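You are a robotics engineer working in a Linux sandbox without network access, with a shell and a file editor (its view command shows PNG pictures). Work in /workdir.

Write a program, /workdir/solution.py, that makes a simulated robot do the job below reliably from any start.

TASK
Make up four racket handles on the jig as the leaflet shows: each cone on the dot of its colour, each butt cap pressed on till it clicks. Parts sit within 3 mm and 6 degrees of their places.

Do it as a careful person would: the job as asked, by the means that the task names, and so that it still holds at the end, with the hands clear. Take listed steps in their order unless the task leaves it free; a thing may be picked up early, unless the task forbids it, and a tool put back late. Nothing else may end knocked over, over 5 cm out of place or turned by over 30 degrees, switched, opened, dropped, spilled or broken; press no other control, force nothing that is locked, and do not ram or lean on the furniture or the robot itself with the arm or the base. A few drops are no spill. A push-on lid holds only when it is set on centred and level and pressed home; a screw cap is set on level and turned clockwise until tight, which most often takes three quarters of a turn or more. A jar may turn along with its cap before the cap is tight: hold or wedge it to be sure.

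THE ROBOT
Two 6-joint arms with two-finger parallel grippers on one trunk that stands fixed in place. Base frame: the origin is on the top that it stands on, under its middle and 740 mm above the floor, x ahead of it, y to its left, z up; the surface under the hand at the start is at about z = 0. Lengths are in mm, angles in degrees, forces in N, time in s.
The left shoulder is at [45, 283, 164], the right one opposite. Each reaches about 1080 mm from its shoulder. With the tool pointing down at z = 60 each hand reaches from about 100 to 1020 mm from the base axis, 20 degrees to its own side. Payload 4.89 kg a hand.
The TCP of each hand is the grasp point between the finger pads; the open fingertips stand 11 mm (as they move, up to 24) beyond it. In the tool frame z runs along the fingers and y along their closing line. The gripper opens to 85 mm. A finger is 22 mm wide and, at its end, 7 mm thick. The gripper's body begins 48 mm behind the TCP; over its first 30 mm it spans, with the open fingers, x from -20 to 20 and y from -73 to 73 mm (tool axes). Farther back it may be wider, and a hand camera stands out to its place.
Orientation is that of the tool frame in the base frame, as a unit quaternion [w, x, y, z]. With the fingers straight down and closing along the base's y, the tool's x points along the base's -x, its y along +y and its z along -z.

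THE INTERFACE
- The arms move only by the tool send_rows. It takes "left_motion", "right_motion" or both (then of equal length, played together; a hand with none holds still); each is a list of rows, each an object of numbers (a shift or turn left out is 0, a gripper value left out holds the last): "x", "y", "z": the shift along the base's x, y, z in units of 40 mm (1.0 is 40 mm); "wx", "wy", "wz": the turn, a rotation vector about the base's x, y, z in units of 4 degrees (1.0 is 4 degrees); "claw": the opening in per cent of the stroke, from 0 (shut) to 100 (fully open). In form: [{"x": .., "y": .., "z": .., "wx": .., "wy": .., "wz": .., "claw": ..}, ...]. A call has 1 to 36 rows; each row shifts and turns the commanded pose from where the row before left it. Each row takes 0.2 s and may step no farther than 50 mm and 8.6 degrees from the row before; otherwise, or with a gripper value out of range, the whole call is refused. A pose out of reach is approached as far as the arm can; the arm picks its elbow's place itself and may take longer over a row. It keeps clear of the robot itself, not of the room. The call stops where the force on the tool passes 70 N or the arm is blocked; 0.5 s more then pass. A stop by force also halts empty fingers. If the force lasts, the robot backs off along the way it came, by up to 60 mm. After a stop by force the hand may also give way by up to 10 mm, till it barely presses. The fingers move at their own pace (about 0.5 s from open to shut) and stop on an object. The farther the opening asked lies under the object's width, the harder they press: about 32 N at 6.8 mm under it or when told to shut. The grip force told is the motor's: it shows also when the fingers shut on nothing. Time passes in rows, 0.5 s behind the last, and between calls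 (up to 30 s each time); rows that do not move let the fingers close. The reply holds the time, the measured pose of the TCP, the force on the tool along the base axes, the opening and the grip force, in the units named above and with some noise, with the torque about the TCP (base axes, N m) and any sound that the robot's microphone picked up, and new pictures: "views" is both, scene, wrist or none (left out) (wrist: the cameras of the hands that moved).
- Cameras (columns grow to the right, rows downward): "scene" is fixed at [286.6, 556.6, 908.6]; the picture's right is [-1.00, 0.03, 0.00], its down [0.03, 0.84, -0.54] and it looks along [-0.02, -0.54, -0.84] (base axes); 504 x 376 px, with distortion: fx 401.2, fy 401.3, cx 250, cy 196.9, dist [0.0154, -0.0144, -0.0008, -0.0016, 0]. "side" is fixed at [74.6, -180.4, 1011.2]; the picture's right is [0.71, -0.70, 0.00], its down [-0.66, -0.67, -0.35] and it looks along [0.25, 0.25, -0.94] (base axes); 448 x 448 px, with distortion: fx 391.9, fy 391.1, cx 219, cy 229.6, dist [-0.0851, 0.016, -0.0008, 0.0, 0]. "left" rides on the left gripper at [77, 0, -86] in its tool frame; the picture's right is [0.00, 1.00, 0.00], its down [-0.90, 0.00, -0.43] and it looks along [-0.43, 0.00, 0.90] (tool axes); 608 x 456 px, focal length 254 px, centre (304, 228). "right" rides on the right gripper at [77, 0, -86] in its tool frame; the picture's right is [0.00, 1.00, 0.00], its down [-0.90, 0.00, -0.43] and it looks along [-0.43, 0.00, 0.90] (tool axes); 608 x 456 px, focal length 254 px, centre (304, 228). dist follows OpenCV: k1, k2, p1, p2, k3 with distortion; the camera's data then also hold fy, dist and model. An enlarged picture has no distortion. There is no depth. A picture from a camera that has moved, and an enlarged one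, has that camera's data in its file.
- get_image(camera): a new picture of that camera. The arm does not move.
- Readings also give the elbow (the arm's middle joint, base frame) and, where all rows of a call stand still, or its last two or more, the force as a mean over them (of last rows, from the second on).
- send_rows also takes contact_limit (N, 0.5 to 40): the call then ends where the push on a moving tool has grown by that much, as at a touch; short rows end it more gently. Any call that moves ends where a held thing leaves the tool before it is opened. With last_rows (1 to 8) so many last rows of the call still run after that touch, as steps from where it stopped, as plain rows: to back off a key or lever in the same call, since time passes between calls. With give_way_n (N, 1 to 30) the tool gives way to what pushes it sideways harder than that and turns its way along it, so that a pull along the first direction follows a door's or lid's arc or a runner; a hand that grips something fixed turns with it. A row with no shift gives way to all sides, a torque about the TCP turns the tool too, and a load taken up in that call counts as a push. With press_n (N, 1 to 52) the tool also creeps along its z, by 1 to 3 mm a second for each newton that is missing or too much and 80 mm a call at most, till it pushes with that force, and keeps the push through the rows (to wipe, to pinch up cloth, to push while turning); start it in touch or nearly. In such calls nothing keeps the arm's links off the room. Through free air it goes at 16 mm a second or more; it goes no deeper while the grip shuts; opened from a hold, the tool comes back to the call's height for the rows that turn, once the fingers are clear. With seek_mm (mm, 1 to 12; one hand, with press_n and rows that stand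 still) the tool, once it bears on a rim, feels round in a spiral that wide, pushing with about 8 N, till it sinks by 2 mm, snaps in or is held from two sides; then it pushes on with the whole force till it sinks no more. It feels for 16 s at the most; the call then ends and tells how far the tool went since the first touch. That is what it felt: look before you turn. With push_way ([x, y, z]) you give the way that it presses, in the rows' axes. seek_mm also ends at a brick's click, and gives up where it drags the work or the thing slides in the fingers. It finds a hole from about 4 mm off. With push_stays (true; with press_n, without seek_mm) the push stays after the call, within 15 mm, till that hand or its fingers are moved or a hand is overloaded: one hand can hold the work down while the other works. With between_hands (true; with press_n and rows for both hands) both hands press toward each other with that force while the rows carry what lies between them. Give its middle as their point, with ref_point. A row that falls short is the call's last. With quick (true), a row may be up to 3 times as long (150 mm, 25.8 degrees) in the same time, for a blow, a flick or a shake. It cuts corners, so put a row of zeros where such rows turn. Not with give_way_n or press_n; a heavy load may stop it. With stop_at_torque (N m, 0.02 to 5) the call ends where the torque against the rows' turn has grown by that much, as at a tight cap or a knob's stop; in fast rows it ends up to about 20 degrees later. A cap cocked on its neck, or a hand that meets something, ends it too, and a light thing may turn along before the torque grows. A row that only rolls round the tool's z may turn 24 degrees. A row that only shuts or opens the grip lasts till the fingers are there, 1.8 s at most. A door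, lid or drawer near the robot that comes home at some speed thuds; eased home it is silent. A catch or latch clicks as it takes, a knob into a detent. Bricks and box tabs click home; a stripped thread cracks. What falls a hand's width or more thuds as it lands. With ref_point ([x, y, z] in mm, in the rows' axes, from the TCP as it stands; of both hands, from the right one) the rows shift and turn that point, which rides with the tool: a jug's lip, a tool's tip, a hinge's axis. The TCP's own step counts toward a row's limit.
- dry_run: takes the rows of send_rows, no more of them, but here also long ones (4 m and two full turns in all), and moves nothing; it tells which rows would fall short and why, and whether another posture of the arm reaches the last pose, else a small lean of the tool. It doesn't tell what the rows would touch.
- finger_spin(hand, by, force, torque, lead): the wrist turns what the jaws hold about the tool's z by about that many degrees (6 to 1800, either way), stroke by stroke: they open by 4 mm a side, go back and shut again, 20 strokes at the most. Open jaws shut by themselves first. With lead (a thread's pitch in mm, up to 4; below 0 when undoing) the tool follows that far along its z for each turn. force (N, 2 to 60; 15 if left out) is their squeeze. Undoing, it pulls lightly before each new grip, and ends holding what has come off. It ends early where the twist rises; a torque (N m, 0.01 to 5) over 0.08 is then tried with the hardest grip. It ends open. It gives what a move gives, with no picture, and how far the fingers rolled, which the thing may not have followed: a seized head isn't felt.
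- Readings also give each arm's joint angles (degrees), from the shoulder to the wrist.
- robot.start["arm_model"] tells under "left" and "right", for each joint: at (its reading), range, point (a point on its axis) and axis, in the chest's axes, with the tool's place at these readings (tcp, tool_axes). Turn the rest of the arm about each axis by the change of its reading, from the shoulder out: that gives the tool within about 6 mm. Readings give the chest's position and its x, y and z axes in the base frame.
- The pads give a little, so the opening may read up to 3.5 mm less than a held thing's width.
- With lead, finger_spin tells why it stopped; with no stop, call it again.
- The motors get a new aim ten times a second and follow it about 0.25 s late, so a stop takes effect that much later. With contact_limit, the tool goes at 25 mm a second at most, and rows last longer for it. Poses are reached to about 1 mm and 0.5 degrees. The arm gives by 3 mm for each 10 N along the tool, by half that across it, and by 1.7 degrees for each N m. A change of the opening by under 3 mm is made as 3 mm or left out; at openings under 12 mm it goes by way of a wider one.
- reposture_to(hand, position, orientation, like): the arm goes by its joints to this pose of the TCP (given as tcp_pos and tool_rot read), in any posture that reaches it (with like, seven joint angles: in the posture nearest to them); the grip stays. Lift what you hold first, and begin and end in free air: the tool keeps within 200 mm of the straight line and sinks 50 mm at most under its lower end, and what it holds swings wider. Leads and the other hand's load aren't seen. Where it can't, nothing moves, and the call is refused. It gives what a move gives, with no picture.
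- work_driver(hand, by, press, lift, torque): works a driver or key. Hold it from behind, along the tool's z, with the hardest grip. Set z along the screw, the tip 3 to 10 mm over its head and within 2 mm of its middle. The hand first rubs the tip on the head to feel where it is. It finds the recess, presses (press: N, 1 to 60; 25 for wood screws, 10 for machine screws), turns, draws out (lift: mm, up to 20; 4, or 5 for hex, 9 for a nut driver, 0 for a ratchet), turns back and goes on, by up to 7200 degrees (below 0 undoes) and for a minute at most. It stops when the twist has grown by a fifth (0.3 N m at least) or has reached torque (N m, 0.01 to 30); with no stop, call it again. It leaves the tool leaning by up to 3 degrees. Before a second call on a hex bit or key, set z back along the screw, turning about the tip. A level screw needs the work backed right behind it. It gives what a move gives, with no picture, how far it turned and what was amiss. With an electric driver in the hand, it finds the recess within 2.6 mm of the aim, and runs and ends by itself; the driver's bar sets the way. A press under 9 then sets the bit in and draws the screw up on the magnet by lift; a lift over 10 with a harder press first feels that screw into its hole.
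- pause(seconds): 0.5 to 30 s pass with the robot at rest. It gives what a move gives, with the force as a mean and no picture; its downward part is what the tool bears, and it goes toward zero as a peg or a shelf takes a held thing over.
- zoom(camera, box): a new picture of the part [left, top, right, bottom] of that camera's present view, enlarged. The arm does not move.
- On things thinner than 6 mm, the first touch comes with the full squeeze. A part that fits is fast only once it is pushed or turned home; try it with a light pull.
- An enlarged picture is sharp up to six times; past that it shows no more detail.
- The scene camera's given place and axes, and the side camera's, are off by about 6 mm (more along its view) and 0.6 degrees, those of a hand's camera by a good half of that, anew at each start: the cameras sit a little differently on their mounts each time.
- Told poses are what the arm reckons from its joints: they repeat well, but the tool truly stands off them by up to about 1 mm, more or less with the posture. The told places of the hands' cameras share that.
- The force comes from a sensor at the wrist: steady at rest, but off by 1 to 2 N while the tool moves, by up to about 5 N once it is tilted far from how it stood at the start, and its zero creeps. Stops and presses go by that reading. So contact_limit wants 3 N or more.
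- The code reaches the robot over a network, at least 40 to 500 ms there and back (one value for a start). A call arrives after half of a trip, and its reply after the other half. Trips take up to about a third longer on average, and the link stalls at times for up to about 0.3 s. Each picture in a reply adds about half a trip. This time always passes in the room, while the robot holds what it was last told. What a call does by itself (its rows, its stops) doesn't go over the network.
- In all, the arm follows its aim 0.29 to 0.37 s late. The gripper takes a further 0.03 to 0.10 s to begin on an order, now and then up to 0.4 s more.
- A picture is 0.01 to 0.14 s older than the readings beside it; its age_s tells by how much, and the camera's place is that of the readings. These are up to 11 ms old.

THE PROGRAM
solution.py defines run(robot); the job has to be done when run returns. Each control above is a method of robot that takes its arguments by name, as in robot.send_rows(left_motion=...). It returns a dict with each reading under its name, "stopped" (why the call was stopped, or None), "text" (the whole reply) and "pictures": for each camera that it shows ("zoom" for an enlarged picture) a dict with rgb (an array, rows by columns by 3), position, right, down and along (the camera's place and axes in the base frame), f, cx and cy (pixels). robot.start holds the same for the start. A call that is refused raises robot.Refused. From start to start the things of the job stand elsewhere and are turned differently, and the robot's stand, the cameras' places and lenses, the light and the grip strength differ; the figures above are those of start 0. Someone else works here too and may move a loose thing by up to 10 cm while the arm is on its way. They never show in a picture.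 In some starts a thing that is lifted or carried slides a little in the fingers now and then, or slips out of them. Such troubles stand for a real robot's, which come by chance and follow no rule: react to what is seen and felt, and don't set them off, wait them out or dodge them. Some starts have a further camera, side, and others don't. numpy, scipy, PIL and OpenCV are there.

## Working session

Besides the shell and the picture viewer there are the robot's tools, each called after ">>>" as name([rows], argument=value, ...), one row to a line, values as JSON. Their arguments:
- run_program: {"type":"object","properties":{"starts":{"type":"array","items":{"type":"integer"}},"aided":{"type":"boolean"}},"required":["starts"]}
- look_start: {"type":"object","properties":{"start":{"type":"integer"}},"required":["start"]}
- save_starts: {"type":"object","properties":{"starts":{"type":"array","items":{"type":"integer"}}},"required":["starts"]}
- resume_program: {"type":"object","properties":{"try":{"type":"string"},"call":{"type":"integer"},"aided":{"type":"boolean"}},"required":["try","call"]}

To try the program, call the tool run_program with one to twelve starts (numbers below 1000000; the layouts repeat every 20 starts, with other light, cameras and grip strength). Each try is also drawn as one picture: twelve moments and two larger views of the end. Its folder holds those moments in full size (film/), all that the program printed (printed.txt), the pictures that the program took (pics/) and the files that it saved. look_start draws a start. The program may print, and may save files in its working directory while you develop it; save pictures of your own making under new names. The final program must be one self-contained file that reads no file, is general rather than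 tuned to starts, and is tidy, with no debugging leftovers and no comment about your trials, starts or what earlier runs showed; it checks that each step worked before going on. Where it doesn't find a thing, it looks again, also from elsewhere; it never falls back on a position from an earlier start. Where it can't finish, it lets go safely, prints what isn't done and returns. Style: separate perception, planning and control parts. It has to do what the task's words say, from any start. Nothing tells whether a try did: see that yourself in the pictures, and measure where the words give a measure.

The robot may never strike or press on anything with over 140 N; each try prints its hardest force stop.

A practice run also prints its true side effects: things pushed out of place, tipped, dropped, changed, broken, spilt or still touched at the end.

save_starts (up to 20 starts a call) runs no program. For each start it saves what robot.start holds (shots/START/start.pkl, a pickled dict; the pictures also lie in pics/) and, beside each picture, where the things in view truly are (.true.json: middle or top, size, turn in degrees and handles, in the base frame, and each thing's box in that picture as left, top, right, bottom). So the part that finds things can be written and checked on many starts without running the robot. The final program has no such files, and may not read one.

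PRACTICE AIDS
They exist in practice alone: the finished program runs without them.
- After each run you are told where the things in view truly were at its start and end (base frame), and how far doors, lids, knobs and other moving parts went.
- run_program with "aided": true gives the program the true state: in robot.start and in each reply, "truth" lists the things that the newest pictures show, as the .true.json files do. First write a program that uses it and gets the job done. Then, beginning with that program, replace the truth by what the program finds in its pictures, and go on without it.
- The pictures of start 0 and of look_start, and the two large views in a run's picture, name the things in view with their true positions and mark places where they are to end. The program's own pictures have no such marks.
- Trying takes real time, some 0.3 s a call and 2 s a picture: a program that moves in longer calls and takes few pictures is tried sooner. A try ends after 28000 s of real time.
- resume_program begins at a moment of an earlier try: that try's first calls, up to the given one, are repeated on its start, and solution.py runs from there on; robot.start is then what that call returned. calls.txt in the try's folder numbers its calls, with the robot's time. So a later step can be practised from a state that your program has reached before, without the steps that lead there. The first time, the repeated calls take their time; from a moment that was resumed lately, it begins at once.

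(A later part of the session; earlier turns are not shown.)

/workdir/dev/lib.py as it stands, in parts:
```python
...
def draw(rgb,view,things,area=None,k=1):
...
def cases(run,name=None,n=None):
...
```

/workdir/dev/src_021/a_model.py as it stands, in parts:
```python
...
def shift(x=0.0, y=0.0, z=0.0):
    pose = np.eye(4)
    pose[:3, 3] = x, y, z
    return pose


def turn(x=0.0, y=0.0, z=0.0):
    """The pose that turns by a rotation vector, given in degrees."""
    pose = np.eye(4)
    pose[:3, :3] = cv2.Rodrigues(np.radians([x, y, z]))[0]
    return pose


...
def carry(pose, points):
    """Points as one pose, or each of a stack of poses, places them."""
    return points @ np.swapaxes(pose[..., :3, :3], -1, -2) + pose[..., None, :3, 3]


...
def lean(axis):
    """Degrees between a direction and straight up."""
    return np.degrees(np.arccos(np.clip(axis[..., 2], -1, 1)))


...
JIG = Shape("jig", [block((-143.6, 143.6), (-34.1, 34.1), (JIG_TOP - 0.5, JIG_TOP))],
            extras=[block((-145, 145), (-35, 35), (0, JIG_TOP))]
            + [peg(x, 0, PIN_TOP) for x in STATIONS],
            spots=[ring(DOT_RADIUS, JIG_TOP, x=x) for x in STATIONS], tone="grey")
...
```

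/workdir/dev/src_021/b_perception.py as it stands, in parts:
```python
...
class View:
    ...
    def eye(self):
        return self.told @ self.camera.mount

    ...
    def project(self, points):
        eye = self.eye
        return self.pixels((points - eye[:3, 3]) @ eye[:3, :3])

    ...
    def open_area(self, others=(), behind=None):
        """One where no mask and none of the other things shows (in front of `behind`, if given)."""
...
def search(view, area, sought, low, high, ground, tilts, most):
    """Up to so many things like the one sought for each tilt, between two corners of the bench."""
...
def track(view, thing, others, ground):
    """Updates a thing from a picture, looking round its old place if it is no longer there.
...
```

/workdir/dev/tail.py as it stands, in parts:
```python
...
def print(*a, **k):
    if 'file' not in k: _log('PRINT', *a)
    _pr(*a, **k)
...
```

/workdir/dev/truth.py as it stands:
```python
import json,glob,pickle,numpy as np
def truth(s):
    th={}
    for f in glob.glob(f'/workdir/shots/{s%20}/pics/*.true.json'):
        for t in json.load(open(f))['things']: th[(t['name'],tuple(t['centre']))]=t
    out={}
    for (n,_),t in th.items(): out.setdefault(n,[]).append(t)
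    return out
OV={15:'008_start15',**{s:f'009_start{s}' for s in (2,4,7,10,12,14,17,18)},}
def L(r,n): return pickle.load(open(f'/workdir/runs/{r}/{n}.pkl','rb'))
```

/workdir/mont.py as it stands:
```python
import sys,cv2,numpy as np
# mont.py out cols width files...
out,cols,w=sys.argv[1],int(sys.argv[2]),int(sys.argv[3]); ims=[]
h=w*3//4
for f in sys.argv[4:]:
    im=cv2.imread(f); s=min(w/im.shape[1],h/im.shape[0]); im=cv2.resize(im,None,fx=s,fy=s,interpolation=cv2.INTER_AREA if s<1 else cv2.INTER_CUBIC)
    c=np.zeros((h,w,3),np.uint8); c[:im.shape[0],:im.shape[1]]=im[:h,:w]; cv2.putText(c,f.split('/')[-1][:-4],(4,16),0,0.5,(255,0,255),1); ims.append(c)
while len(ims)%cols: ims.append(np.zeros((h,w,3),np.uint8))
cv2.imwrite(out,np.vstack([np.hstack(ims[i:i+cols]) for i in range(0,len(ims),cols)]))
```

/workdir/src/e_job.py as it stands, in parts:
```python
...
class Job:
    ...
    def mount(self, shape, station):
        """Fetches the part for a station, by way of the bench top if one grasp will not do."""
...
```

```bash
cd /workdir && sed -n 1,165p runs/021_start43/log.txt | grep -v "^\[.*\]       \(handle\|butt\|cone board\|.* cone\)" | cut -c1-200
```

```text
[ 16   82s] survey True [ -60. -552.] [684. 792.] ['yellow', 'blue', 'red', 'green'] [('leaflet', array([456., 138.])), ('heap', array([ 318., -450.])), ('heap', array([315., 669.]))]
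[ 16   82s]       jig [207.1 150.3  25.7] h76.7 t0.0 s0.98
[ 32  138s] calibrate 5 [1.37, 0.75, -1.67] [-0.04, 0.17, 0.08]
[ 49  175s] calibrate 5 [3.07, 0.62, -6.76] [-0.02, -0.12, -0.1]
[ 59  214s] survey True [ -60. -546.] [690. 798.] ['yellow', 'blue', 'red', 'green'] [('leaflet', array([456., 141.])), ('heap', array([ 321., -450.])), ('heap', array([315., 678.]))]
[ 59  214s]       jig [206.  150.8  25.8] h76.8 t0.0 s0.99
[ 59  214s] == cone 0
[ 63  233s]   plan right c2.2 g0 open40 lean0 pick0.9 [364.2 -90.2  65.3]
[ 64  235s]     track True cone board [ 297.6 -146.4    4. ] h-0.1 t0.0 s0.82 moved [-3.9  2.1 -0. ]
[ 65  236s]   examine yellow cone [362.5 -88.3  32.6] h-6.0 t0.0 s1.00
[ 67  239s]   plan right c1.4 g0 open40 lean0 pick0.9 [362.5 -88.3  65.3]
[ 73  252s] PRINT Trouble: the fingers have missed the yellow cone
[ 85  322s] survey True [ -60. -546.] [690. 798.] ['yellow', 'blue', 'red', 'green'] [('leaflet', array([456., 141.])), ('heap', array([ 321., -450.])), ('heap', array([315., 675.]))]
[ 85  322s]       jig [206.  150.7  25.8] h76.8 t0.0 s0.98
[ 85  322s] == cone 1
[ 89  344s]   plan right c2.5 g0 open40 lean0 pick0.9 [ 391.8 -204.7   65.3]
[ 91  347s]   examine blue cone [ 390.3 -201.9   32.6] h2.7 t0.0 s0.99
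[ 93  349s]   plan right c1.6 g0 open40 lean0 pick0.9 [ 390.3 -201.9   65.3]
[100  373s]     track True jig [205.8 149.1  25.7] h76.9 t0.0 s0.95 moved [-0.2 -1.6 -0. ]
[101  374s]   held blue cone [197.3 116.6 173.9] h-58.1 t1.5 s0.96 moved [0.9 0.4 0.3] [ 0.6 -1.1 -0. ]
[102  377s]   lower from [198.1 115.3 128.8] t0.2
[105  392s]      right {'contact_limit': 8} [198.6, 114.8, 84.0] F [0.1, 0.3, 1.0] w 25.5 stopped in row 8 (right hand): the force on the tool changed by as muc []
[105  392s]   lower True [198.6 116.   26.4] F [0.1, 0.3, 1.0]
[109  401s]   seated blue cone [198.1 116.6  52.2] h74.6 t0.1 s0.50 off [0.1 1.4 1.6]
[109  401s] == cone 2
[111  408s]   plan right c2.4 g0 open40 lean1 pick0.9 [ 319.5 -195.8   65.3]
[113  412s]   examine red cone [ 319.2 -196.8   32.6] h2.9 t0.0 s0.99
[115  414s]   plan right c1.7 g0 open40 lean0 pick0.9 [ 319.2 -196.8   65.3]
[123  438s]   held red cone [214.2 181.6 174.4] h-148.3 t0.7 s0.98 moved [-0.4  1.6 -0.9] [-0.1 -0.9  0.1]
[124  440s]   lower from [214.1 182.3 129.4] t0.2
[127  459s]      right {'contact_limit': 8} [213.7, 184.8, 83.1] F [-0.9, -0.2, 0.9] w 25.9 stopped in row 10 (right hand): the force on the tool changed by as mu []
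[127  459s]   lower True [214.1 183.3  26.7] F [-0.9, -0.2, 0.9]
[131  467s]   seated red cone [214.4 183.7  52.3] h78.1 t0.0 s0.64 off [0.5 0.8 1.7]
[131  467s] == cone 3
[133  472s]   plan right c2.2 g0 open40 lean0 pick0.9 [ 359.2 -145.7   65.3]
[135  474s]   examine green cone [ 359.5 -145.9   32.6] h-1.2 t0.0 s0.99
[137  476s]   plan right c1.7 g0 open40 lean0 pick0.9 [ 359.5 -145.9   65.3]
[145  499s]   held green cone [230.9 250.4 174. ] h-133.4 t1.1 s0.98 moved [ 1.   1.1 -0.3] [ 0.3 -0.9  0.1]
[146  501s]   lower from [229.9 251.6 129. ] t0.0
[149  519s]      right {'contact_limit': 8} [228.5, 252.0, 83.6] F [-0.7, -0.2, 1.5] w 25.9 stopped in row 9 (right hand): the force on the tool changed by as muc []
[149  519s]   lower True [230.1 252.   26.6] F [-0.7, -0.2, 1.5]
[153  527s]   seated green cone [229.9 251.6  52.1] h72.6 t0.4 s0.79 off [0.2 0.4 1.5]
[153  527s] == cone 0
[155  538s]   plan right c13.9 g1.2 open40 lean35 pick7.6 [340.9 -90.8  36.9]
[157  540s]   examine yellow cone [309.  -89.7  19.4] h-4.2 t80.0 s1.00
[159  546s]   plan right c12.4 g1.2 open40 lean35 pick6.7 [343.5 -90.8  37.7]
[166  574s]     track True jig [205.6 147.5  25.7] h76.9 t0.0 s0.97 moved [ 0.  -1.5 -0. ]
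[167  575s]   held yellow cone [197.   42.6 165.7] h-13.6 t2.1 s0.99 moved [-2.1 -0.7  0.7] [-0.3 -2.2 -0.1]
[168  577s]   lower from [182.1  45.6 129. ] t0.1
[169  581s]      right {'contact_limit': 8} [194.0, 43.9, 186.3] F [-1.5, -1.2, 1.8] w 25.2 stopped in row 11 (right hand): the force on the tool changed by as mu []
[170  584s]      right {'contact_limit': 8} [194.1, 43.8, 186.2] F [-1.8, -1.0, 1.5] w 25.2 stopped in row 4 (right hand): the force on the tool changed by as muc []
[170  584s]   lower False [182.7  45.6 122.9] F [-1.8, -1.0, 1.5]
[175  591s]   held yellow cone [190.2  43.4 167.4] h-13.0 t14.5 s0.81 moved [-0.8  0.1  0.2] [ 0.2 14.6 -0.1]
[179  597s]   held yellow cone [191.4  41.4 171.1] h-27.8 t1.7 s0.62 moved [0.3 0.4 0.1] [-0.2  1.7 -0. ]
[180  600s]   lower from [181.5  45.3 128.8] t0.4
[182  609s]      right {'contact_limit': 14} [189.8, 41.7, 162.4] F [2.0, -3.4, 1.7] w 25.2 stopped in row 7 (right hand): the force on the tool changed by as muc []
[183  612s]      right {'contact_limit': 14} [189.8, 41.2, 161.6] F [1.3, -2.5, 2.4] w 25.2 stopped in row 3 (right hand): the force on the tool changed by as muc []
[183  612s]   lower False [183.9  43.5  95.1] F [1.3, -2.5, 2.4]
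[188  620s]   held yellow cone [200.4  34.5 172.7] h-27.8 t28.3 s0.88 moved [-0.  -0.2  1.1] [  1.2 -28.1   1.3]
[188  620s] PRINT Trouble: there is no way to the seat of the yellow cone
[192  638s]      right {'contact_limit': 5} [330.9, -1.7, 32.6] F [-0.1, -0.3, 0.9] w 25.2 stopped in row 18 (right hand): the force on the tool changed by as mu []
[193  641s]      right {'contact_limit': 5} [330.8, -1.6, 32.6] F [-0.4, -0.5, 1.0] w 25.2 stopped in row 3 (right hand): the force on the tool changed by as muc []
[206  675s] survey True [ -60. -546.] [690. 798.] ['yellow', 'blue', 'red', 'green'] [('leaflet', array([456., 141.])), ('heap', array([ 321., -450.])), ('heap', array([315., 675.]))]
[206  675s]       jig [206.  150.7  25.8] h76.8 t0.0 s0.92
[206  675s] == cone 0
[209  692s]   plan right c10.7 g0.5 open40 lean35 pick4.7 [342.6   2.4  31.6]
[210  693s]     track True butt cap [261.  -57.7  11.5] h-0.8 t16.8 s0.88 moved [-3.2 -0.9  4. ]
[211  694s]   examine yellow cone [358.1  14.3  10.9] h-147.6 t79.9 s1.00
[213  697s]   plan right c9.8 g0.5 open40 lean35 pick4.7 [339.2   3.5  32.1]
[221  723s]     track True jig [205.3 147.9  25.7] h76.8 t0.0 s1.00 moved [-0.7 -2.8 -0. ]
[222  724s]   held yellow cone [190.2  36.8 164.4] h-58.2 t5.0 s0.97 moved [-4.1 -0.   1. ] [ 0.2  4.7 -0.1]
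[223  727s]   lower from [181.7  45.6 129.1] t0.2
[224  732s]      right {'contact_limit': 8} [189.5, 33.5, 175.8] F [0.4, -1.0, 1.4] w 25.2 stopped in row 13 (right hand): the force on the tool changed by as mu []
[225  735s]      right {'contact_limit': 8} [189.2, 33.2, 175.7] F [0.0, -1.8, 1.0] w 25.2 stopped in row 5 (right hand): the force on the tool changed by as muc []
[225  735s]   lower False [181.5  45.6 121.2] F [0.0, -1.8, 1.0]
[230  744s]   held yellow cone [189.7  36.4 171.2] h-43.3 t2.5 s0.98 moved [ 1.1 -0.1 -2.1] [0.  2.6 0. ]
[232  748s]   lower from [181.1  45.4 128.5] t0.2
[233  752s]      right {'contact_limit': 8} [192.0, 35.3, 176.6] F [-0.5, -0.9, 1.8] w 25.2 stopped in row 9 (right hand): the force on the tool changed by as muc []
[234  755s]      right {'contact_limit': 8} [192.0, 35.1, 176.6] F [0.2, -0.6, 1.2] w 25.2 stopped in row 5 (right hand): the force on the tool changed by as muc []
[235  778s]      right {'press_n': 10, 'push_way': [0, 0, -1], 'seek_mm': 5} [204.1, 33.3, 142.0] F [-0.5, -1.0, 1.0] w 25.2 stopped in row 6 (right hand): it sank and bears again, or is held fro ['th
[237  782s]      right {'contact_limit': 14} [204.3, 33.5, 141.4] F [-0.3, -1.3, 0.8] w 25.2 stopped in row 4 (right hand): the force on the tool changed by as muc []
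[238  785s]      right {'contact_limit': 14} [204.7, 33.5, 140.6] F [1.1, -0.7, 1.8] w 25.2 stopped in row 3 (right hand): the force on the tool changed by as muc []
[238  785s]   lower False [196.   42.8  87.4] F [1.1, -0.7, 1.8]
[243  793s]   held yellow cone [189.7  36.7 170. ] h-42.9 t0.2 s1.00 moved [ 0.1 -0.2 -0.5] [-0.1  0.7 -0.1]
[244  796s]   lower from [181.3  45.1 129.5] t0.2
[245  800s]      right {'contact_limit': 8} [192.1, 36.2, 176.0] F [-0.8, -1.8, 0.1] w 25.2 stopped in row 10 (right hand): the force on the tool changed by as mu []
[246  803s]      right {'contact_limit': 8} [192.3, 35.9, 176.0] F [-1.0, -2.0, 0.2] w 25.2 stopped in row 5 (right hand): the force on the tool changed by as muc []
[247  825s]      right {'press_n': 10, 'push_way': [0, 0, -1], 'seek_mm': 5} [203.5, 31.2, 140.7] F [-0.7, -1.3, 1.6] w 25.2 stopped in row 6 (right hand): it sank and bears again, or is held fro ['th
[249  828s]      right {'contact_limit': 14} [203.8, 31.2, 140.6] F [-0.4, -1.0, 0.2] w 25.2 stopped in row 4 (right hand): the force on the tool changed by as muc []
[250  831s]      right {'contact_limit': 14} [203.8, 31.2, 140.5] F [-1.1, -0.6, 0.0] w 25.2 stopped in row 3 (right hand): the force on the tool changed by as muc []
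[250  831s]   lower False [195.7  40.7  87.6] F [-1.1, -0.6, 0.0]
[255  839s]   held yellow cone [189.6  37.  168.2] h-43.5 t0.4 s1.00 moved [-0.7  0.5  1. ] [ 0.  -0.3  0.1]
[256  841s]   lower from [181.8  45.6 129.4] t0.4
[257  846s]      right {'contact_limit': 8} [191.8, 36.1, 175.9] F [-0.4, -1.8, 0.9] w 25.2 stopped in row 12 (right hand): the force on the tool changed by as mu []
[258  849s]      right {'contact_limit': 8} [192.0, 36.0, 176.0] F [0.0, -1.5, 1.0] w 25.2 stopped in row 5 (right hand): the force on the tool changed by as muc []
[259  873s]      right {'press_n': 10, 'push_way': [0, 0, -1], 'seek_mm': 5} [191.9, 38.1, 95.8] F [-1.2, -1.1, 0.4] w 25.2  ['the right tool went since the first touch: [-0.2, 1.9, -80.2]']
[262  882s]      right {'contact_limit': 8} [192.0, 37.8, 80.2] F [0.0, -0.2, 1.2] w 25.2 stopped in row 7 (right hand): the force on the tool changed by as muc []
[262  882s]   lower True [180.3  49.   27.2] F [0.0, -0.2, 1.2]
[266  889s]   seated yellow cone [182.8  45.5  52. ] h77.2 t0.1 s0.59 off [ 1.2 -0.4  1.4]
[278  915s] survey True [ -60. -546.] [690. 798.] ['yellow', 'blue', 'red', 'green'] [('leaflet', array([456., 141.])), ('heap', array([ 321., -450.])), ('heap', array([315., 675.]))]
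[278  915s]       jig [206.  150.7  25.8] h76.8 t0.0 s0.88
[278  915s] == handle 0
```

```bash
cd /workdir && cat dev/lib.py; sed -n 1,60p dev/reg.py
```

```text
import sys,glob,pickle,time
sys.path.insert(0,'/workdir/dev')
from truth import *
exec(compile(''.join(open(f).read() for f in sorted(glob.glob('/workdir/src/*.py'))),'/workdir/src_all.py','exec'))
open('/workdir/src_all.py','w').write(''.join(open(f).read() for f in sorted(glob.glob('/workdir/src/*.py'))))
np.set_printoptions(precision=2,suppress=True,linewidth=170)
def toolpose(r,h):
    q=r[h+'_tool_rot']; T=shift(*r[h+'_tcp_pos']); T[:3,:3]=Rotation.from_quat([q[1],q[2],q[3],q[0]]).as_matrix(); return T
def draw(rgb,view,things,area=None,k=1):
    im=cv2.resize(np.ascontiguousarray(rgb[...,::-1]),None,fx=k,fy=k,interpolation=cv2.INTER_CUBIC)
    if area is not None:
        m=cv2.resize(area,None,fx=k,fy=k)<.5; im[m]=im[m]*.6+(70,0,40)
    for t in things:
        pl=inverse(view.eye)@t.pose; p,n=outline(view,t.shape,pl,70)
        for u in view.pixels(carry(pl,p))*k-.5:
            if np.abs(u).max()<1e4: cv2.circle(im,tuple((u*16).round().astype(int)),12,(255,0,255),-1,cv2.LINE_AA,4)
        u=view.project(t.centre)*k
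        if np.abs(u).max()<1e4: cv2.putText(im,f'{t.score:.2f}',tuple(u.astype(int)),0,.4,(255,255,0),1)
    return im
_recs={}
def rec(run):
    if run not in _recs:
        out=[]
        with open(glob.glob(f'/workdir/runs/{run}*/rec.pkl')[0],'rb') as f:
            while True:
                try: out.append(pickle.load(f))
                except EOFError: break
        _recs.clear(); _recs[run]=out
    return _recs[run]
def P(run,n):
    p=dict(next(iter(rec(run)[n][2]['pictures'].values()))); p['rgb']=cv2.imdecode(p['rgb'],1); return p
_SH={s.name:s for s in (CONE,HANDLE,CAP,JIG,DOTS,TRAY,RACK,LEAFLET,POST)}
def cases(run,name=None,n=None):
    with open(glob.glob(f'/workdir/runs/{run}*/cases.pkl')[0],'rb') as f:
        while True:
            try: c=pickle.load(f)
            except EOFError: return
            if name in (None,c[0]) and n in (None,c[1]):
                ids={}
                def un(x):
                    if isinstance(x,list): return [un(y) for y in x]
                    if not isinstance(x,tuple) or not isinstance(x[0],str): return x
                    if x[0]=='View':
                        cam=ids.setdefault(x[4].tobytes(),Camera()); cam.mount,cam.balance=x[3],x[4]; m=un(x[5])
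                        p=P(run,x[1]); v=View(p,cam,m,x[2] and View(P(run,x[2]),cam,m)); v.rgb=p['rgb']; v.n=x[1]; return v
                    if x[0]=='Thing':
                        if x[5] not in ids: ids[x[5]]=Thing(Shape(x[1],[Piece(*p) for p in x[6]]) if x[6] else _SH[x[1]],x[2],x[3],x[4])
                        return ids[x[5]]
                    if x[0]=='Bench':
                        b=Bench(); vars(b).update({k:un(v) for k,v in x[1].items()}); b.seated={(_SH[s],k) for s,k in x[2]}; return b
                    return x
                yield c[0],c[1],un(c[2]),c[3]
from lib import *
from multiprocessing import Pool
NM={'cone':'handle cone','handle':'wooden handle','butt cap':'butt cap','jig':'handle jig'}
def err(th,truth):
    c=[k for k in truth if k['name']==NM.get(th.shape.name,th.shape.name)]
    if not c: return None,None
    w=np.array([1,1,th.shape in PARTS]); k=min(c,key=lambda k:length((th.centre-k['centre'])*w)); return length((th.centre-k['centre'])*w),k
def one(run):
    out=[];S={}
    for name,n,a,truth in cases(run):
        if name not in KINDS: continue
        try:
            if name=='track':
                view,th,others,g=a; e0,_=err(th,truth)
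                b=Bench(); b.boards=BO.get(run,[]); g=flat if g[1]=='flat' else b.ground
                ok=track(view,th,others,g)
                if not ok:
                    if e0 is not None and e0<5: out.append(f'{n} track MISS {th.label}')
                    continue
                res=[th]
            elif name=='examine':
                BO[run]=a[2].boards; examine(*a); res=[a[1]]
            elif name=='find_held':
                r=find_held(*a); res=[replace(r,pose=a[2]@r.pose)]
            elif name=='find_seated': res=[find_seated(*a)]
            elif name=='survey':
                ok=survey(*a); BO[run]=a[1].boards; res=[a[1].jig]+a[1].boards+a[1].loose
                if not ok or len(a[1].boards)<2: out.append(f'{n} survey INCOMPLETE {len(a[1].loose)} {len(a[1].boards)}')
        except Trouble as e: out.append(f'{n} {name} TROUBLE {e}'); continue
        for th in res:
            e,k=err(th,truth)
            if e is None: continue
            S.setdefault((name,th.shape.name),[]).append((e,th.score))
            if e>{'survey':9,'track':6}.get(name,3) or th.score<.55: out.append(f"{n} {name} {th.label} e{e:.1f} s{th.score:.2f} t{th.tilt:.0f}/{k['tilt']}")
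    return run,out,S
BO={}
KINDS=sys.argv[2].split(',') if len(sys.argv)>2 else ('track','examine','find_held','find_seated','survey')
if __name__=='__main__':
    cv2.setNumThreads(1)
    runs=sorted(f.split('/')[-2] for f in glob.glob(f'runs/{sys.argv[1]}*/cases.pkl') if '016_start27' not in f); A={}
    for run,out,S in Pool(2).imap(one,runs):
        print(run,'; '.join(out)); sys.stdout.flush()
        for k,v in S.items(): A.setdefault(k,[]).extend(v)
    for k in sorted(A):
        v=np.array(A[k]); print(k,len(v),'err',np.percentile(v[:,0],(50,95,100)).round(1),'score',np.percentile(v[:,1],(0,5,50)))
```

```bash
cd /workdir && export OMP_NUM_THREADS=1 && cat > dev/j1.py <<'E'
from lib import *
ims=[]
for n in (100,166,221):
    for name,k,a,truth in cases('021_start43','track',n):
        view,th,others,g=a
        if th.shape is not JIG: continue
        true=replace(th,pose=shift(206,150.7)@turn(z=76.8))
        area=view.open_area(others,behind=th)
        track(view,th,others,flat)
        print(n,th.centre,view.eye[:3,3],view.camera.mount[:3,3])
        px=view.project(carry(th.pose,JIG.corners)); lo=np.clip(px.min(0)-15,0,None).astype(int)*3; hi=(px.max(0)+15).astype(int)*3
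        for i,t in enumerate((true,th)):
            im=draw(view.rgb,view,[t],area,3)[lo[1]:hi[1],lo[0]:hi[0]]
            cv2.imwrite(f'v/j{n}_{i}.png',im); print(im.shape)
E
cd dev && python - <<'E'
import os; os.chdir('/workdir'); import sys; sys.path.insert(0,'dev'); exec(open('dev/j1.py').read())
E
cd /workdir; python mont.py v/a.png 2 800 v/j221_0.png v/j221_1.png v/j100_0.png v/j100_1.png
```

```text
100 [205.81 149.08  25.75] [158.34 181.87 293.02] [ 1.37  0.75 -1.67]
(837, 846, 3)
(837, 846, 3)
166 [205.63 147.52  25.75] [215.35  38.74 319.83] [ 1.37  0.75 -1.67]
(276, 876, 3)
(276, 876, 3)
221 [205.3  147.89  25.75] [203.82  14.43 308.13] [ 1.37  0.75 -1.67]
(687, 690, 3)
(687, 690, 3)
```

View /workdir/v/a.png

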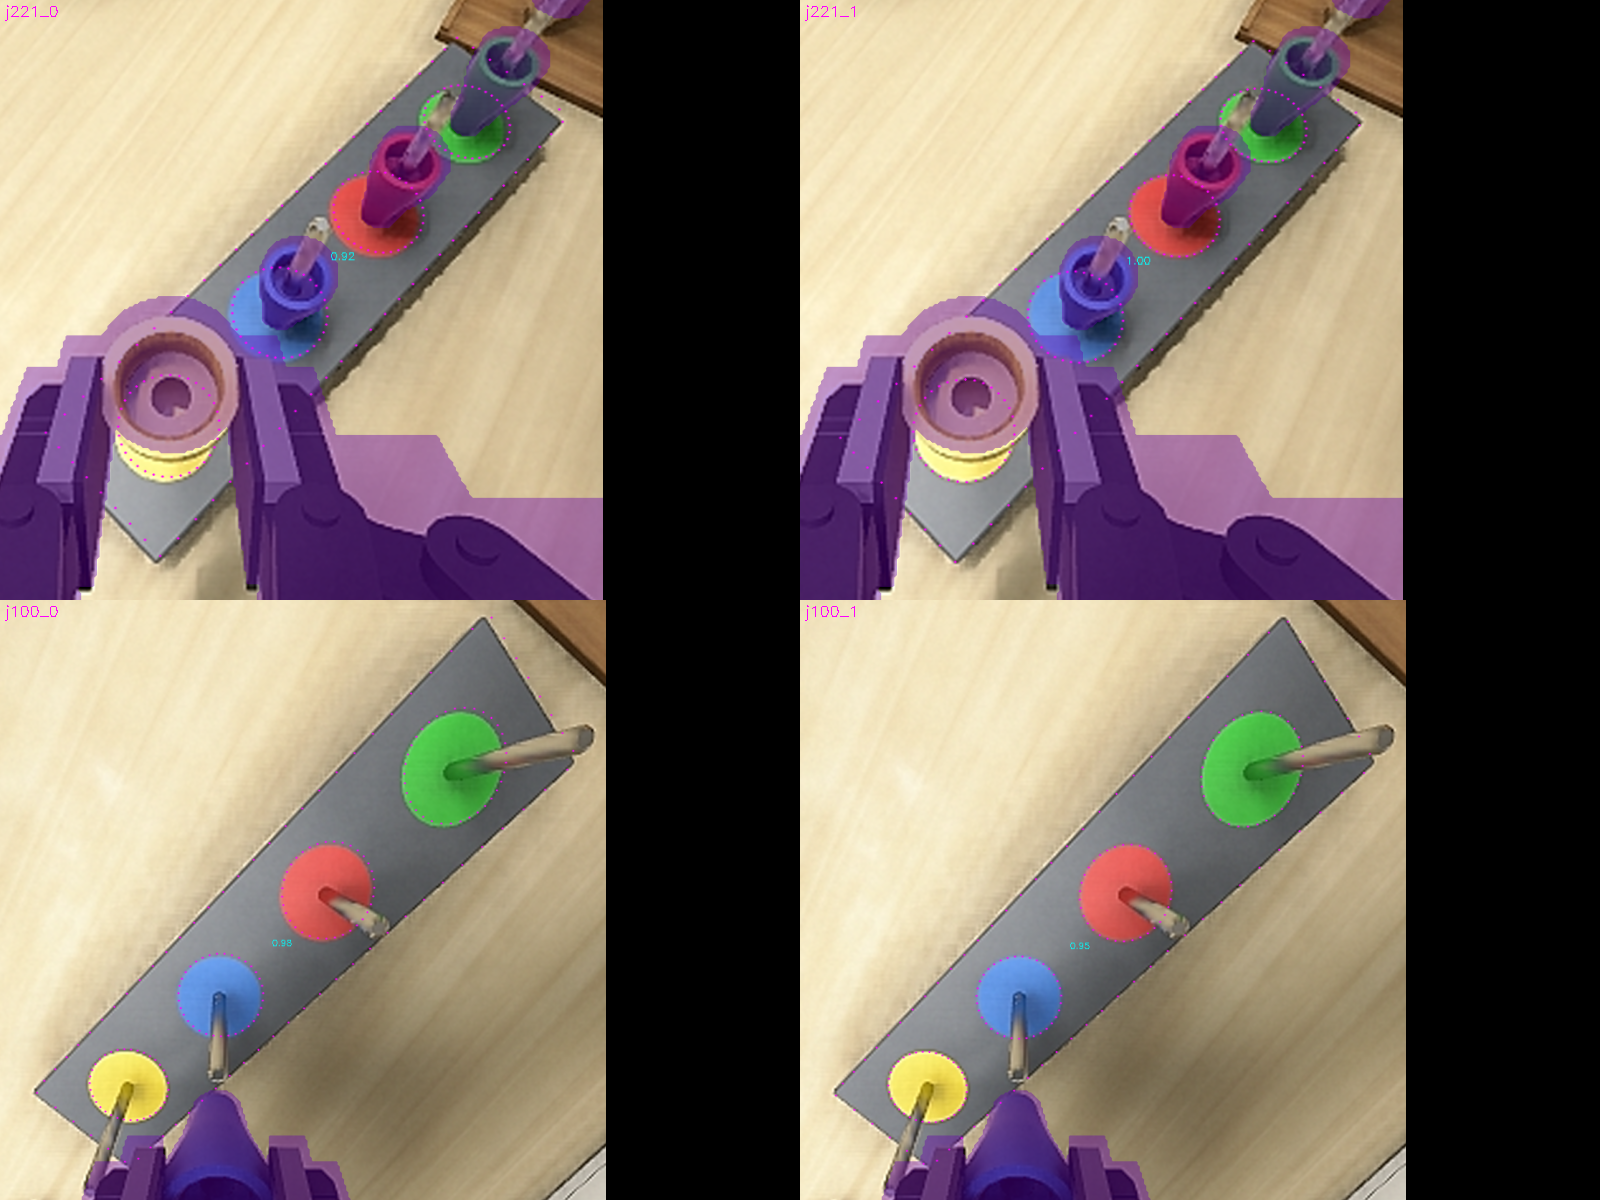

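```bash
cd /workdir && cat > dev/ins.py <<'E'
import glob,re,sys,collections,numpy as np
S=collections.defaultdict(list)
for d in sorted(glob.glob('runs/0*/log.txt')):
    if d[5:8]<sys.argv[1]: continue
    cur=None
    for l in open(d):
        m=re.search(r'== (\w[\w ]*) (\d)',l)
        if m: shape=m.group(1)
        m=re.search(r'examine .* t([\d.]+) s',l)
        if m: tilt=float(m.group(1)); cur=None
        m=re.search(r'plan \w+ c\S+ g(\S+) open\d+ lean(\d+)',l)
        if m: g,ln=float(m.group(1)),int(m.group(2))
        m=re.search(r'lower from \[([^\]]*)\]',l)
        if m: fr=np.array(m.group(1).split(),float)
        m=re.search(r'lower (True|False) \[([^\]]*)\]',l)
        if m:
            if cur is None:
                cur=[]; S[shape,'tilted' if tilt>30 else 'upright', 'lean' if ln>20 else 'plumb'].append((d[5:16],cur))
            to=np.array(m.group(2).split(),float)
            cur.append((m.group(1)=='True',round(float(np.hypot(*(to-fr)[:2])),1),to[2]))
for k,v in sorted(S.items()):
    print(k,len(v),'first ok',sum(c[0][0] for _,c in v),'finally ok',sum(c[-1][0] for _,c in v), 'shift',np.percentile([c[0][1] for _,c in v if c[0][0]] or [0],(50,90,100)).round(1))
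    for d,c in v:
        if not c[0][0]: print('      ',d,[(int(a),b,float(z)) for a,b,z in c])
E
python dev/ins.py 016
```

```text
('butt cap', 'tilted', 'lean') 5 first ok 3 finally ok 5 shift [0.7 0.7 0.7]
       018_start20 [(0, 0.8, 211.2), (0, 3.6, 211.5), (0, 6.2, 208.5), (1, 2.8, 203.8)]
       018_start35 [(0, 1.2, 224.1), (1, 1.0, 204.2)]
('butt cap', 'upright', 'plumb') 131 first ok 130 finally ok 131 shift [0.7 1.2 1.6]
       016_start21 [(0, 1.1, 211.9), (1, 0.8, 202.7)]
('cone', 'tilted', 'lean') 23 first ok 4 finally ok 22 shift [0.8 1.  1. ]
       017_start26 [(0, 0.4, 123.6), (1, 0.4, 28.4)]
       018_start20 [(0, 0.1, 120.2), (1, 0.6, 24.8)]
       018_start20 [(0, 0.4, 122.4), (1, 0.2, 28.2)]
       018_start30 [(0, 0.3, 120.7), (1, 2.8, 25.1)]
       018_start35 [(0, 0.6, 119.9), (1, 2.0, 25.2)]
       019_start20 [(0, 0.2, 118.5), (1, 3.4, 24.1)]
       019_start20 [(0, 0.4, 120.2), (1, 0.4, 25.0)]
       019_start20 [(0, 0.8, 122.1), (1, 3.2, 26.6)]
       019_start30 [(0, 10.8, 86.8), (0, 15.6, 87.2), (1, 1.1, 28.5)]
       019_start30 [(0, 0.4, 120.3), (1, 2.7, 25.6)]
       019_start35 [(0, 0.2, 122.4), (1, 0.1, 28.4)]
       019_start35 [(0, 0.6, 121.8), (1, 1.5, 28.0)]
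       019_start39 [(0, 0.2, 119.8), (1, 0.6, 25.1)]
       020_start30 [(0, 0.3, 122.0), (1, 4.2, 26.9)]
       020_start30 [(0, 0.1, 121.9), (1, 2.0, 26.0)]
       020_start35 [(0, 0.2, 122.1), (0, 17.1, 85.6), (1, 1.3, 27.9)]
       021_start43 [(0, 0.6, 122.9), (0, 3.0, 95.1)]
       021_start43 [(0, 0.2, 121.2), (0, 15.1, 87.4), (0, 15.1, 87.6), (1, 3.7, 27.2)]
       021_start46 [(0, 0.2, 121.0), (1, 0.2, 28.0)]
('cone', 'upright', 'plumb') 126 first ok 124 finally ok 126 shift [0.5 1.  1.7]
       016_start37 [(0, 1.1, 101.7), (1, 0.7, 26.8)]
       017_start20 [(0, 0.9, 121.1), (1, 0.7, 26.6)]
('handle', 'tilted', 'lean') 10 first ok 8 finally ok 9 shift [0.6 1.  1.2]
       019_start30 [(0, 1.3, 117.9), (1, 2.3, 63.8)]
       020_start35 [(0, 0.3, 118.9), (0, 0.1, 112.9), (0, 0.4, 97.6), (0, 0.4, 104.4)]
('handle', 'upright', 'plumb') 138 first ok 134 finally ok 138 shift [0.4 0.7 1.5]
       017_start35 [(0, 0.8, 67.3), (1, 0.0, 64.6)]
       017_start38 [(0, 1.1, 71.2), (0, 0.2, 67.1), (1, 0.3, 63.4)]
       018_start30 [(0, 0.5, 68.8), (1, 0.5, 63.6)]
       018_start35 [(0, 0.8, 66.8), (1, 0.3, 63.6)]
```

```bash
cd /workdir && cat > dev/ins2.py <<'E'
import sys; sys.path.insert(0,'dev')
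from lib import *
import re
for d in sorted(glob.glob('runs/0*/log.txt')):
    if d[5:8]<'017': continue
    run=d.split('/')[1]
    held={}
    with open(d.replace('log.txt','cases.pkl'),'rb') as f:
        while True:
            try: c=pickle.load(f)
            except EOFError: break
            if c[0]=='find_held': held[c[1]]=c[2]
    first=False
    for l in open(d):
        m=re.search(r'examine .* t([\d.]+) s',l)
        if m: tilt=float(m.group(1)); first=True
        m=re.search(r'\[ *(\d+).*held (\w+ cone) (.*)',l)
        if m: n,txt=int(m.group(1)),m.group(3)
        elif ' held ' in l: n=None
        m=re.search(r'lower (True|False) \[([^\]]*)\]',l)
        if m and n and tilt>30:
            p=held[n][1][2]
            print(run[:3],run[9:],n,'1st' if first else '   ',m.group(1)[0],'pitch %.0f'%np.degrees(np.arctan2(p[0,2],-p[2,2])),re.sub(r'^\[[^\]]*\] h\S+','',txt))
            first=False
E
python dev/ins2.py | cut -c1-170
```

```text
017 26 143 1st F pitch 45  t0.8 s1.00 ERR [ 1.7 -2.4  2.7] yaw 14.9 tilt 4 moved [-2.4 -0.9 -3.2] [-0.1  1.2 -0.2]
017 26 154     T pitch 44  t0.2 s1.00 ERR [ 1.7 -3.   2.8] yaw 14.9 tilt 3 moved [-0.3 -0.  -0.2] [-0.1  0.2  0. ]
018 20 177 1st F pitch -45  t2.0 s0.93 ERR [-0.5  0.7 -1.1] yaw 15.9 tilt 3 moved [ 1.6 -0.4  1.6] [ 1.3 -0.8 -0.9]
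018 20 186     T pitch -44  t0.5 s0.99 ERR [-0.   1.3 -0.9] yaw 15.1 tilt 3 moved [ 0.1 -0.   0.2] [0.1 0.  0.1]
018 20 252 1st F pitch 45  t5.5 s0.95 ERR [1.1 1.2 1.2] yaw -14.3 tilt 1 moved [-1.9 -1.3  1.2] [-0.   5.8  0. ]
018 20 260     T pitch 39  t4.3 s0.86 ERR [0.  1.7 2.5] yaw -14.0 tilt 6 moved [ 0.7  0.1 -0.9] [ 0.4 -4.3  0.3]
018 30 214 1st F pitch -45  t1.7 s1.00 ERR [ 0.7 -1.7 -0.3] yaw -0.0 tilt 2 moved [1.5 2.1 0.7] [ 0.6 -1.1 -0.7]
018 30 222     T pitch -44  t0.3 s1.00 ERR [-0.2 -1.4 -0.8] yaw -0.0 tilt 3 moved [ 0.2 -0.2  0.6] [0.2 0.1 0. ]
018 30 297 1st T pitch 40  t0.2 s1.00 ERR [ 1.6 -0.2  1.4] yaw 15.7 tilt 3 moved [0.4 0.1 0.3] [ 0. -0.  0.]
018 35 204 1st F pitch -45  t2.9 s1.00 ERR [ 1.5 -1.3 -1. ] yaw 15.2 tilt 4 moved [0.5 0.1 1.9] [ 2.  -0.3 -2. ]
018 35 212     T pitch -45  t0.7 s0.99 ERR [ 1.  -0.9 -0.8] yaw 15.1 tilt 3 moved [-0.4  0.2 -0.1] [-0.2  0.5 -0.1]
019 20 225 1st F pitch -45  t1.2 s0.97 ERR [-0.3  1.5 -2.6] yaw 1.2 tilt 3 moved [ 2.9 -1.9  3.6] [-0.7 -0.9  0.5]
019 20 234     T pitch -44  t0.4 s0.99 ERR [-0.9  1.3 -2.3] yaw 0.8 tilt 4 moved [-0.1  0.3 -0.7] [ 0.  -0.5 -0.2]
019 20 271 1st F pitch -45  t1.1 s1.00 ERR [-0.8 -0.3 -1.4] yaw -14.5 tilt 2 moved [ 0.2 -0.3  1. ] [ 0.7 -0.4 -0.3]
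019 20 280     T pitch -45  t0.7 s0.99 ERR [-1.3  0.1 -0.6] yaw -15.3 tilt 2 moved [-0.1 -0.5 -0.1] [ 0.1 -0.6  0.3]
019 20 305 1st F pitch 45  t4.7 s0.98 ERR [-1.4  0.6  0.8] yaw 15.0 tilt 1 moved [-1.3  0.5  1. ] [-0.6  4.6 -0.5]
019 20 315     T pitch 40  t0.5 s0.98 ERR [-1.7  0.7  0.7] yaw 15.2 tilt 6 moved [0.  0.  0.2] [ 0.1 -0.2 -0.1]
019 30 177 1st F pitch 55  t4.7 s0.82 ERR [ 5.8 -3.8 -1.8] yaw 15.0 tilt 15 moved [-0.6 -0.3  0.1] [-0.1  4.5 -0.2]
019 30 198     T pitch 42  t1.0 s1.00 ERR [ 2.8 -1.8  2.2] yaw 15.9 tilt 3 moved [1.3 0.1 0.2] [0.1 1.1 0.2]
019 30 224 1st F pitch -45  t0.3 s0.98 ERR [ 0.7 -1.6 -1.1] yaw 15.1 tilt 3 moved [1.  1.4 1.4] [ 0.2 -0.7 -0.2]
019 30 232     T pitch -44  t0.2 s1.00 ERR [ 0.6 -1.1 -0.2] yaw 15.1 tilt 3 moved [-0.5  0.2  0.1] [ 0.1 -0.   0. ]
019 35 172 1st F pitch 45  t5.5 s0.96 ERR [-1.3 -1.2  0.6] yaw 12.7 tilt 4 moved [-3.5 -0.4  2. ] [-0.1  5.5 -0.2]
019 35 180     T pitch 39  t5.8 s0.94 ERR [ 0.8 -0.4  2. ] yaw 11.8 tilt 8 moved [ 1.2  0.3 -0.3] [-1.  -5.8 -0.7]
019 35 207 1st F pitch 45  t4.4 s0.99 ERR [ 1.7 -0.5  0.9] yaw -0.1 tilt 2 moved [-0.7  0.5  1.2] [0.1 4.5 0.2]
019 35 215     T pitch 40  t4.1 s0.86 ERR [0.3 0.2 1.9] yaw 0.1 tilt 6 moved [ 1.1  0.1 -1.1] [-0.7 -3.9 -0.4]
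019 39 272 1st F pitch -45  t3.6 s0.97 ERR [-1.   1.  -1.8] yaw -8.9 tilt 5 moved [ 1.1 -0.6  2.8] [-2.6 -0.1  2.6]
019 39 280     T pitch -45  t2.0 s0.99 ERR [ 0.2  1.6 -1.1] yaw -9.2 tilt 4 moved [-0.7 -0.7  0.2] [-0.2  1.7  0.2]
020 20 174 1st T pitch -45  t5.2 s1.00 ERR [-1.1  0.5 -1.3] yaw -0.0 tilt 3 moved [ 1.6 -0.3  1.5] [ 0.1 -5.3  0.1]
020 30 195 1st F pitch 45  t5.0 s0.98 ERR [ 1.3 -0.1  0.5] yaw 0.2 tilt 1 moved [-3.9 -0.7  0.7] [ 0.2  4.9 -0.4]
020 30 205     T pitch 40  t0.4 s0.98 ERR [ 1.1 -0.2  0.6] yaw 1.3 tilt 6 moved [0.3 0.2 0.1] [ 0.3 -0.   0.1]
020 30 253 1st F pitch 45  t5.4 s0.95 ERR [1.  0.3 1. ] yaw 14.8 tilt 2 moved [-3.1 -0.5  1.8] [ 0.1  5.6 -0.1]
020 30 261     T pitch 39  t0.2 s1.00 ERR [ 0.5  0.4 -0.4] yaw 15.0 tilt 7 moved [-0.1  0.1  0.4] [-0.  -0.1  0.1]
020 35 199 1st F pitch 45  t7.9 s0.79 ERR [ 2.4 -3.7  1.5] yaw -15.0 tilt 1 moved [-1.7 -0.2  1.2] [-0.8 -7.9 -1. ]
020 35 229     T pitch 38  t0.2 s1.00 ERR [ 3.3 -3.6  2. ] yaw -16.2 tilt 7 moved [-0.7  0.3 -0.8] [-0.  0.  0.]
020 35 269 1st T pitch 41  t0.4 s1.00 ERR [ 0.4 -0.6  1.1] yaw 15.5 tilt 2 moved [0.3 0.1 0.1] [0.  0.2 0. ]
020 39 207 1st T pitch 40  t4.2 s0.98 ERR [ 0.8 -0.1  2.5] yaw -15.2 tilt 5 moved [ 0.5  0.2 -1.1] [ 0.2 -4.2  0.2]
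021 43 167 1st F pitch 45  t2.1 s0.99 moved [-2.1 -0.7  0.7] [-0.3 -2.2 -0.1]
021 43 179     F pitch 33  t1.7 s0.62 moved [0.3 0.4 0.1] [-0.2  1.7 -0. ]
021 43 222 1st F pitch 45  t5.0 s0.97 moved [-4.1 -0.   1. ] [ 0.2  4.7 -0.1]
021 43 255     T pitch 37  t0.4 s1.00 moved [-0.7  0.5  1. ] [ 0.  -0.3  0.1]
021 46 154 1st F pitch 57  t7.1 s0.93 moved [-0.2 -0.1 -2.2] [0.2 6.7 0.1]
021 46 166     T pitch 40  t4.6 s1.00 moved [ 0.9 -0.1 -1.1] [-0.1 -4.7 -0. ]
```

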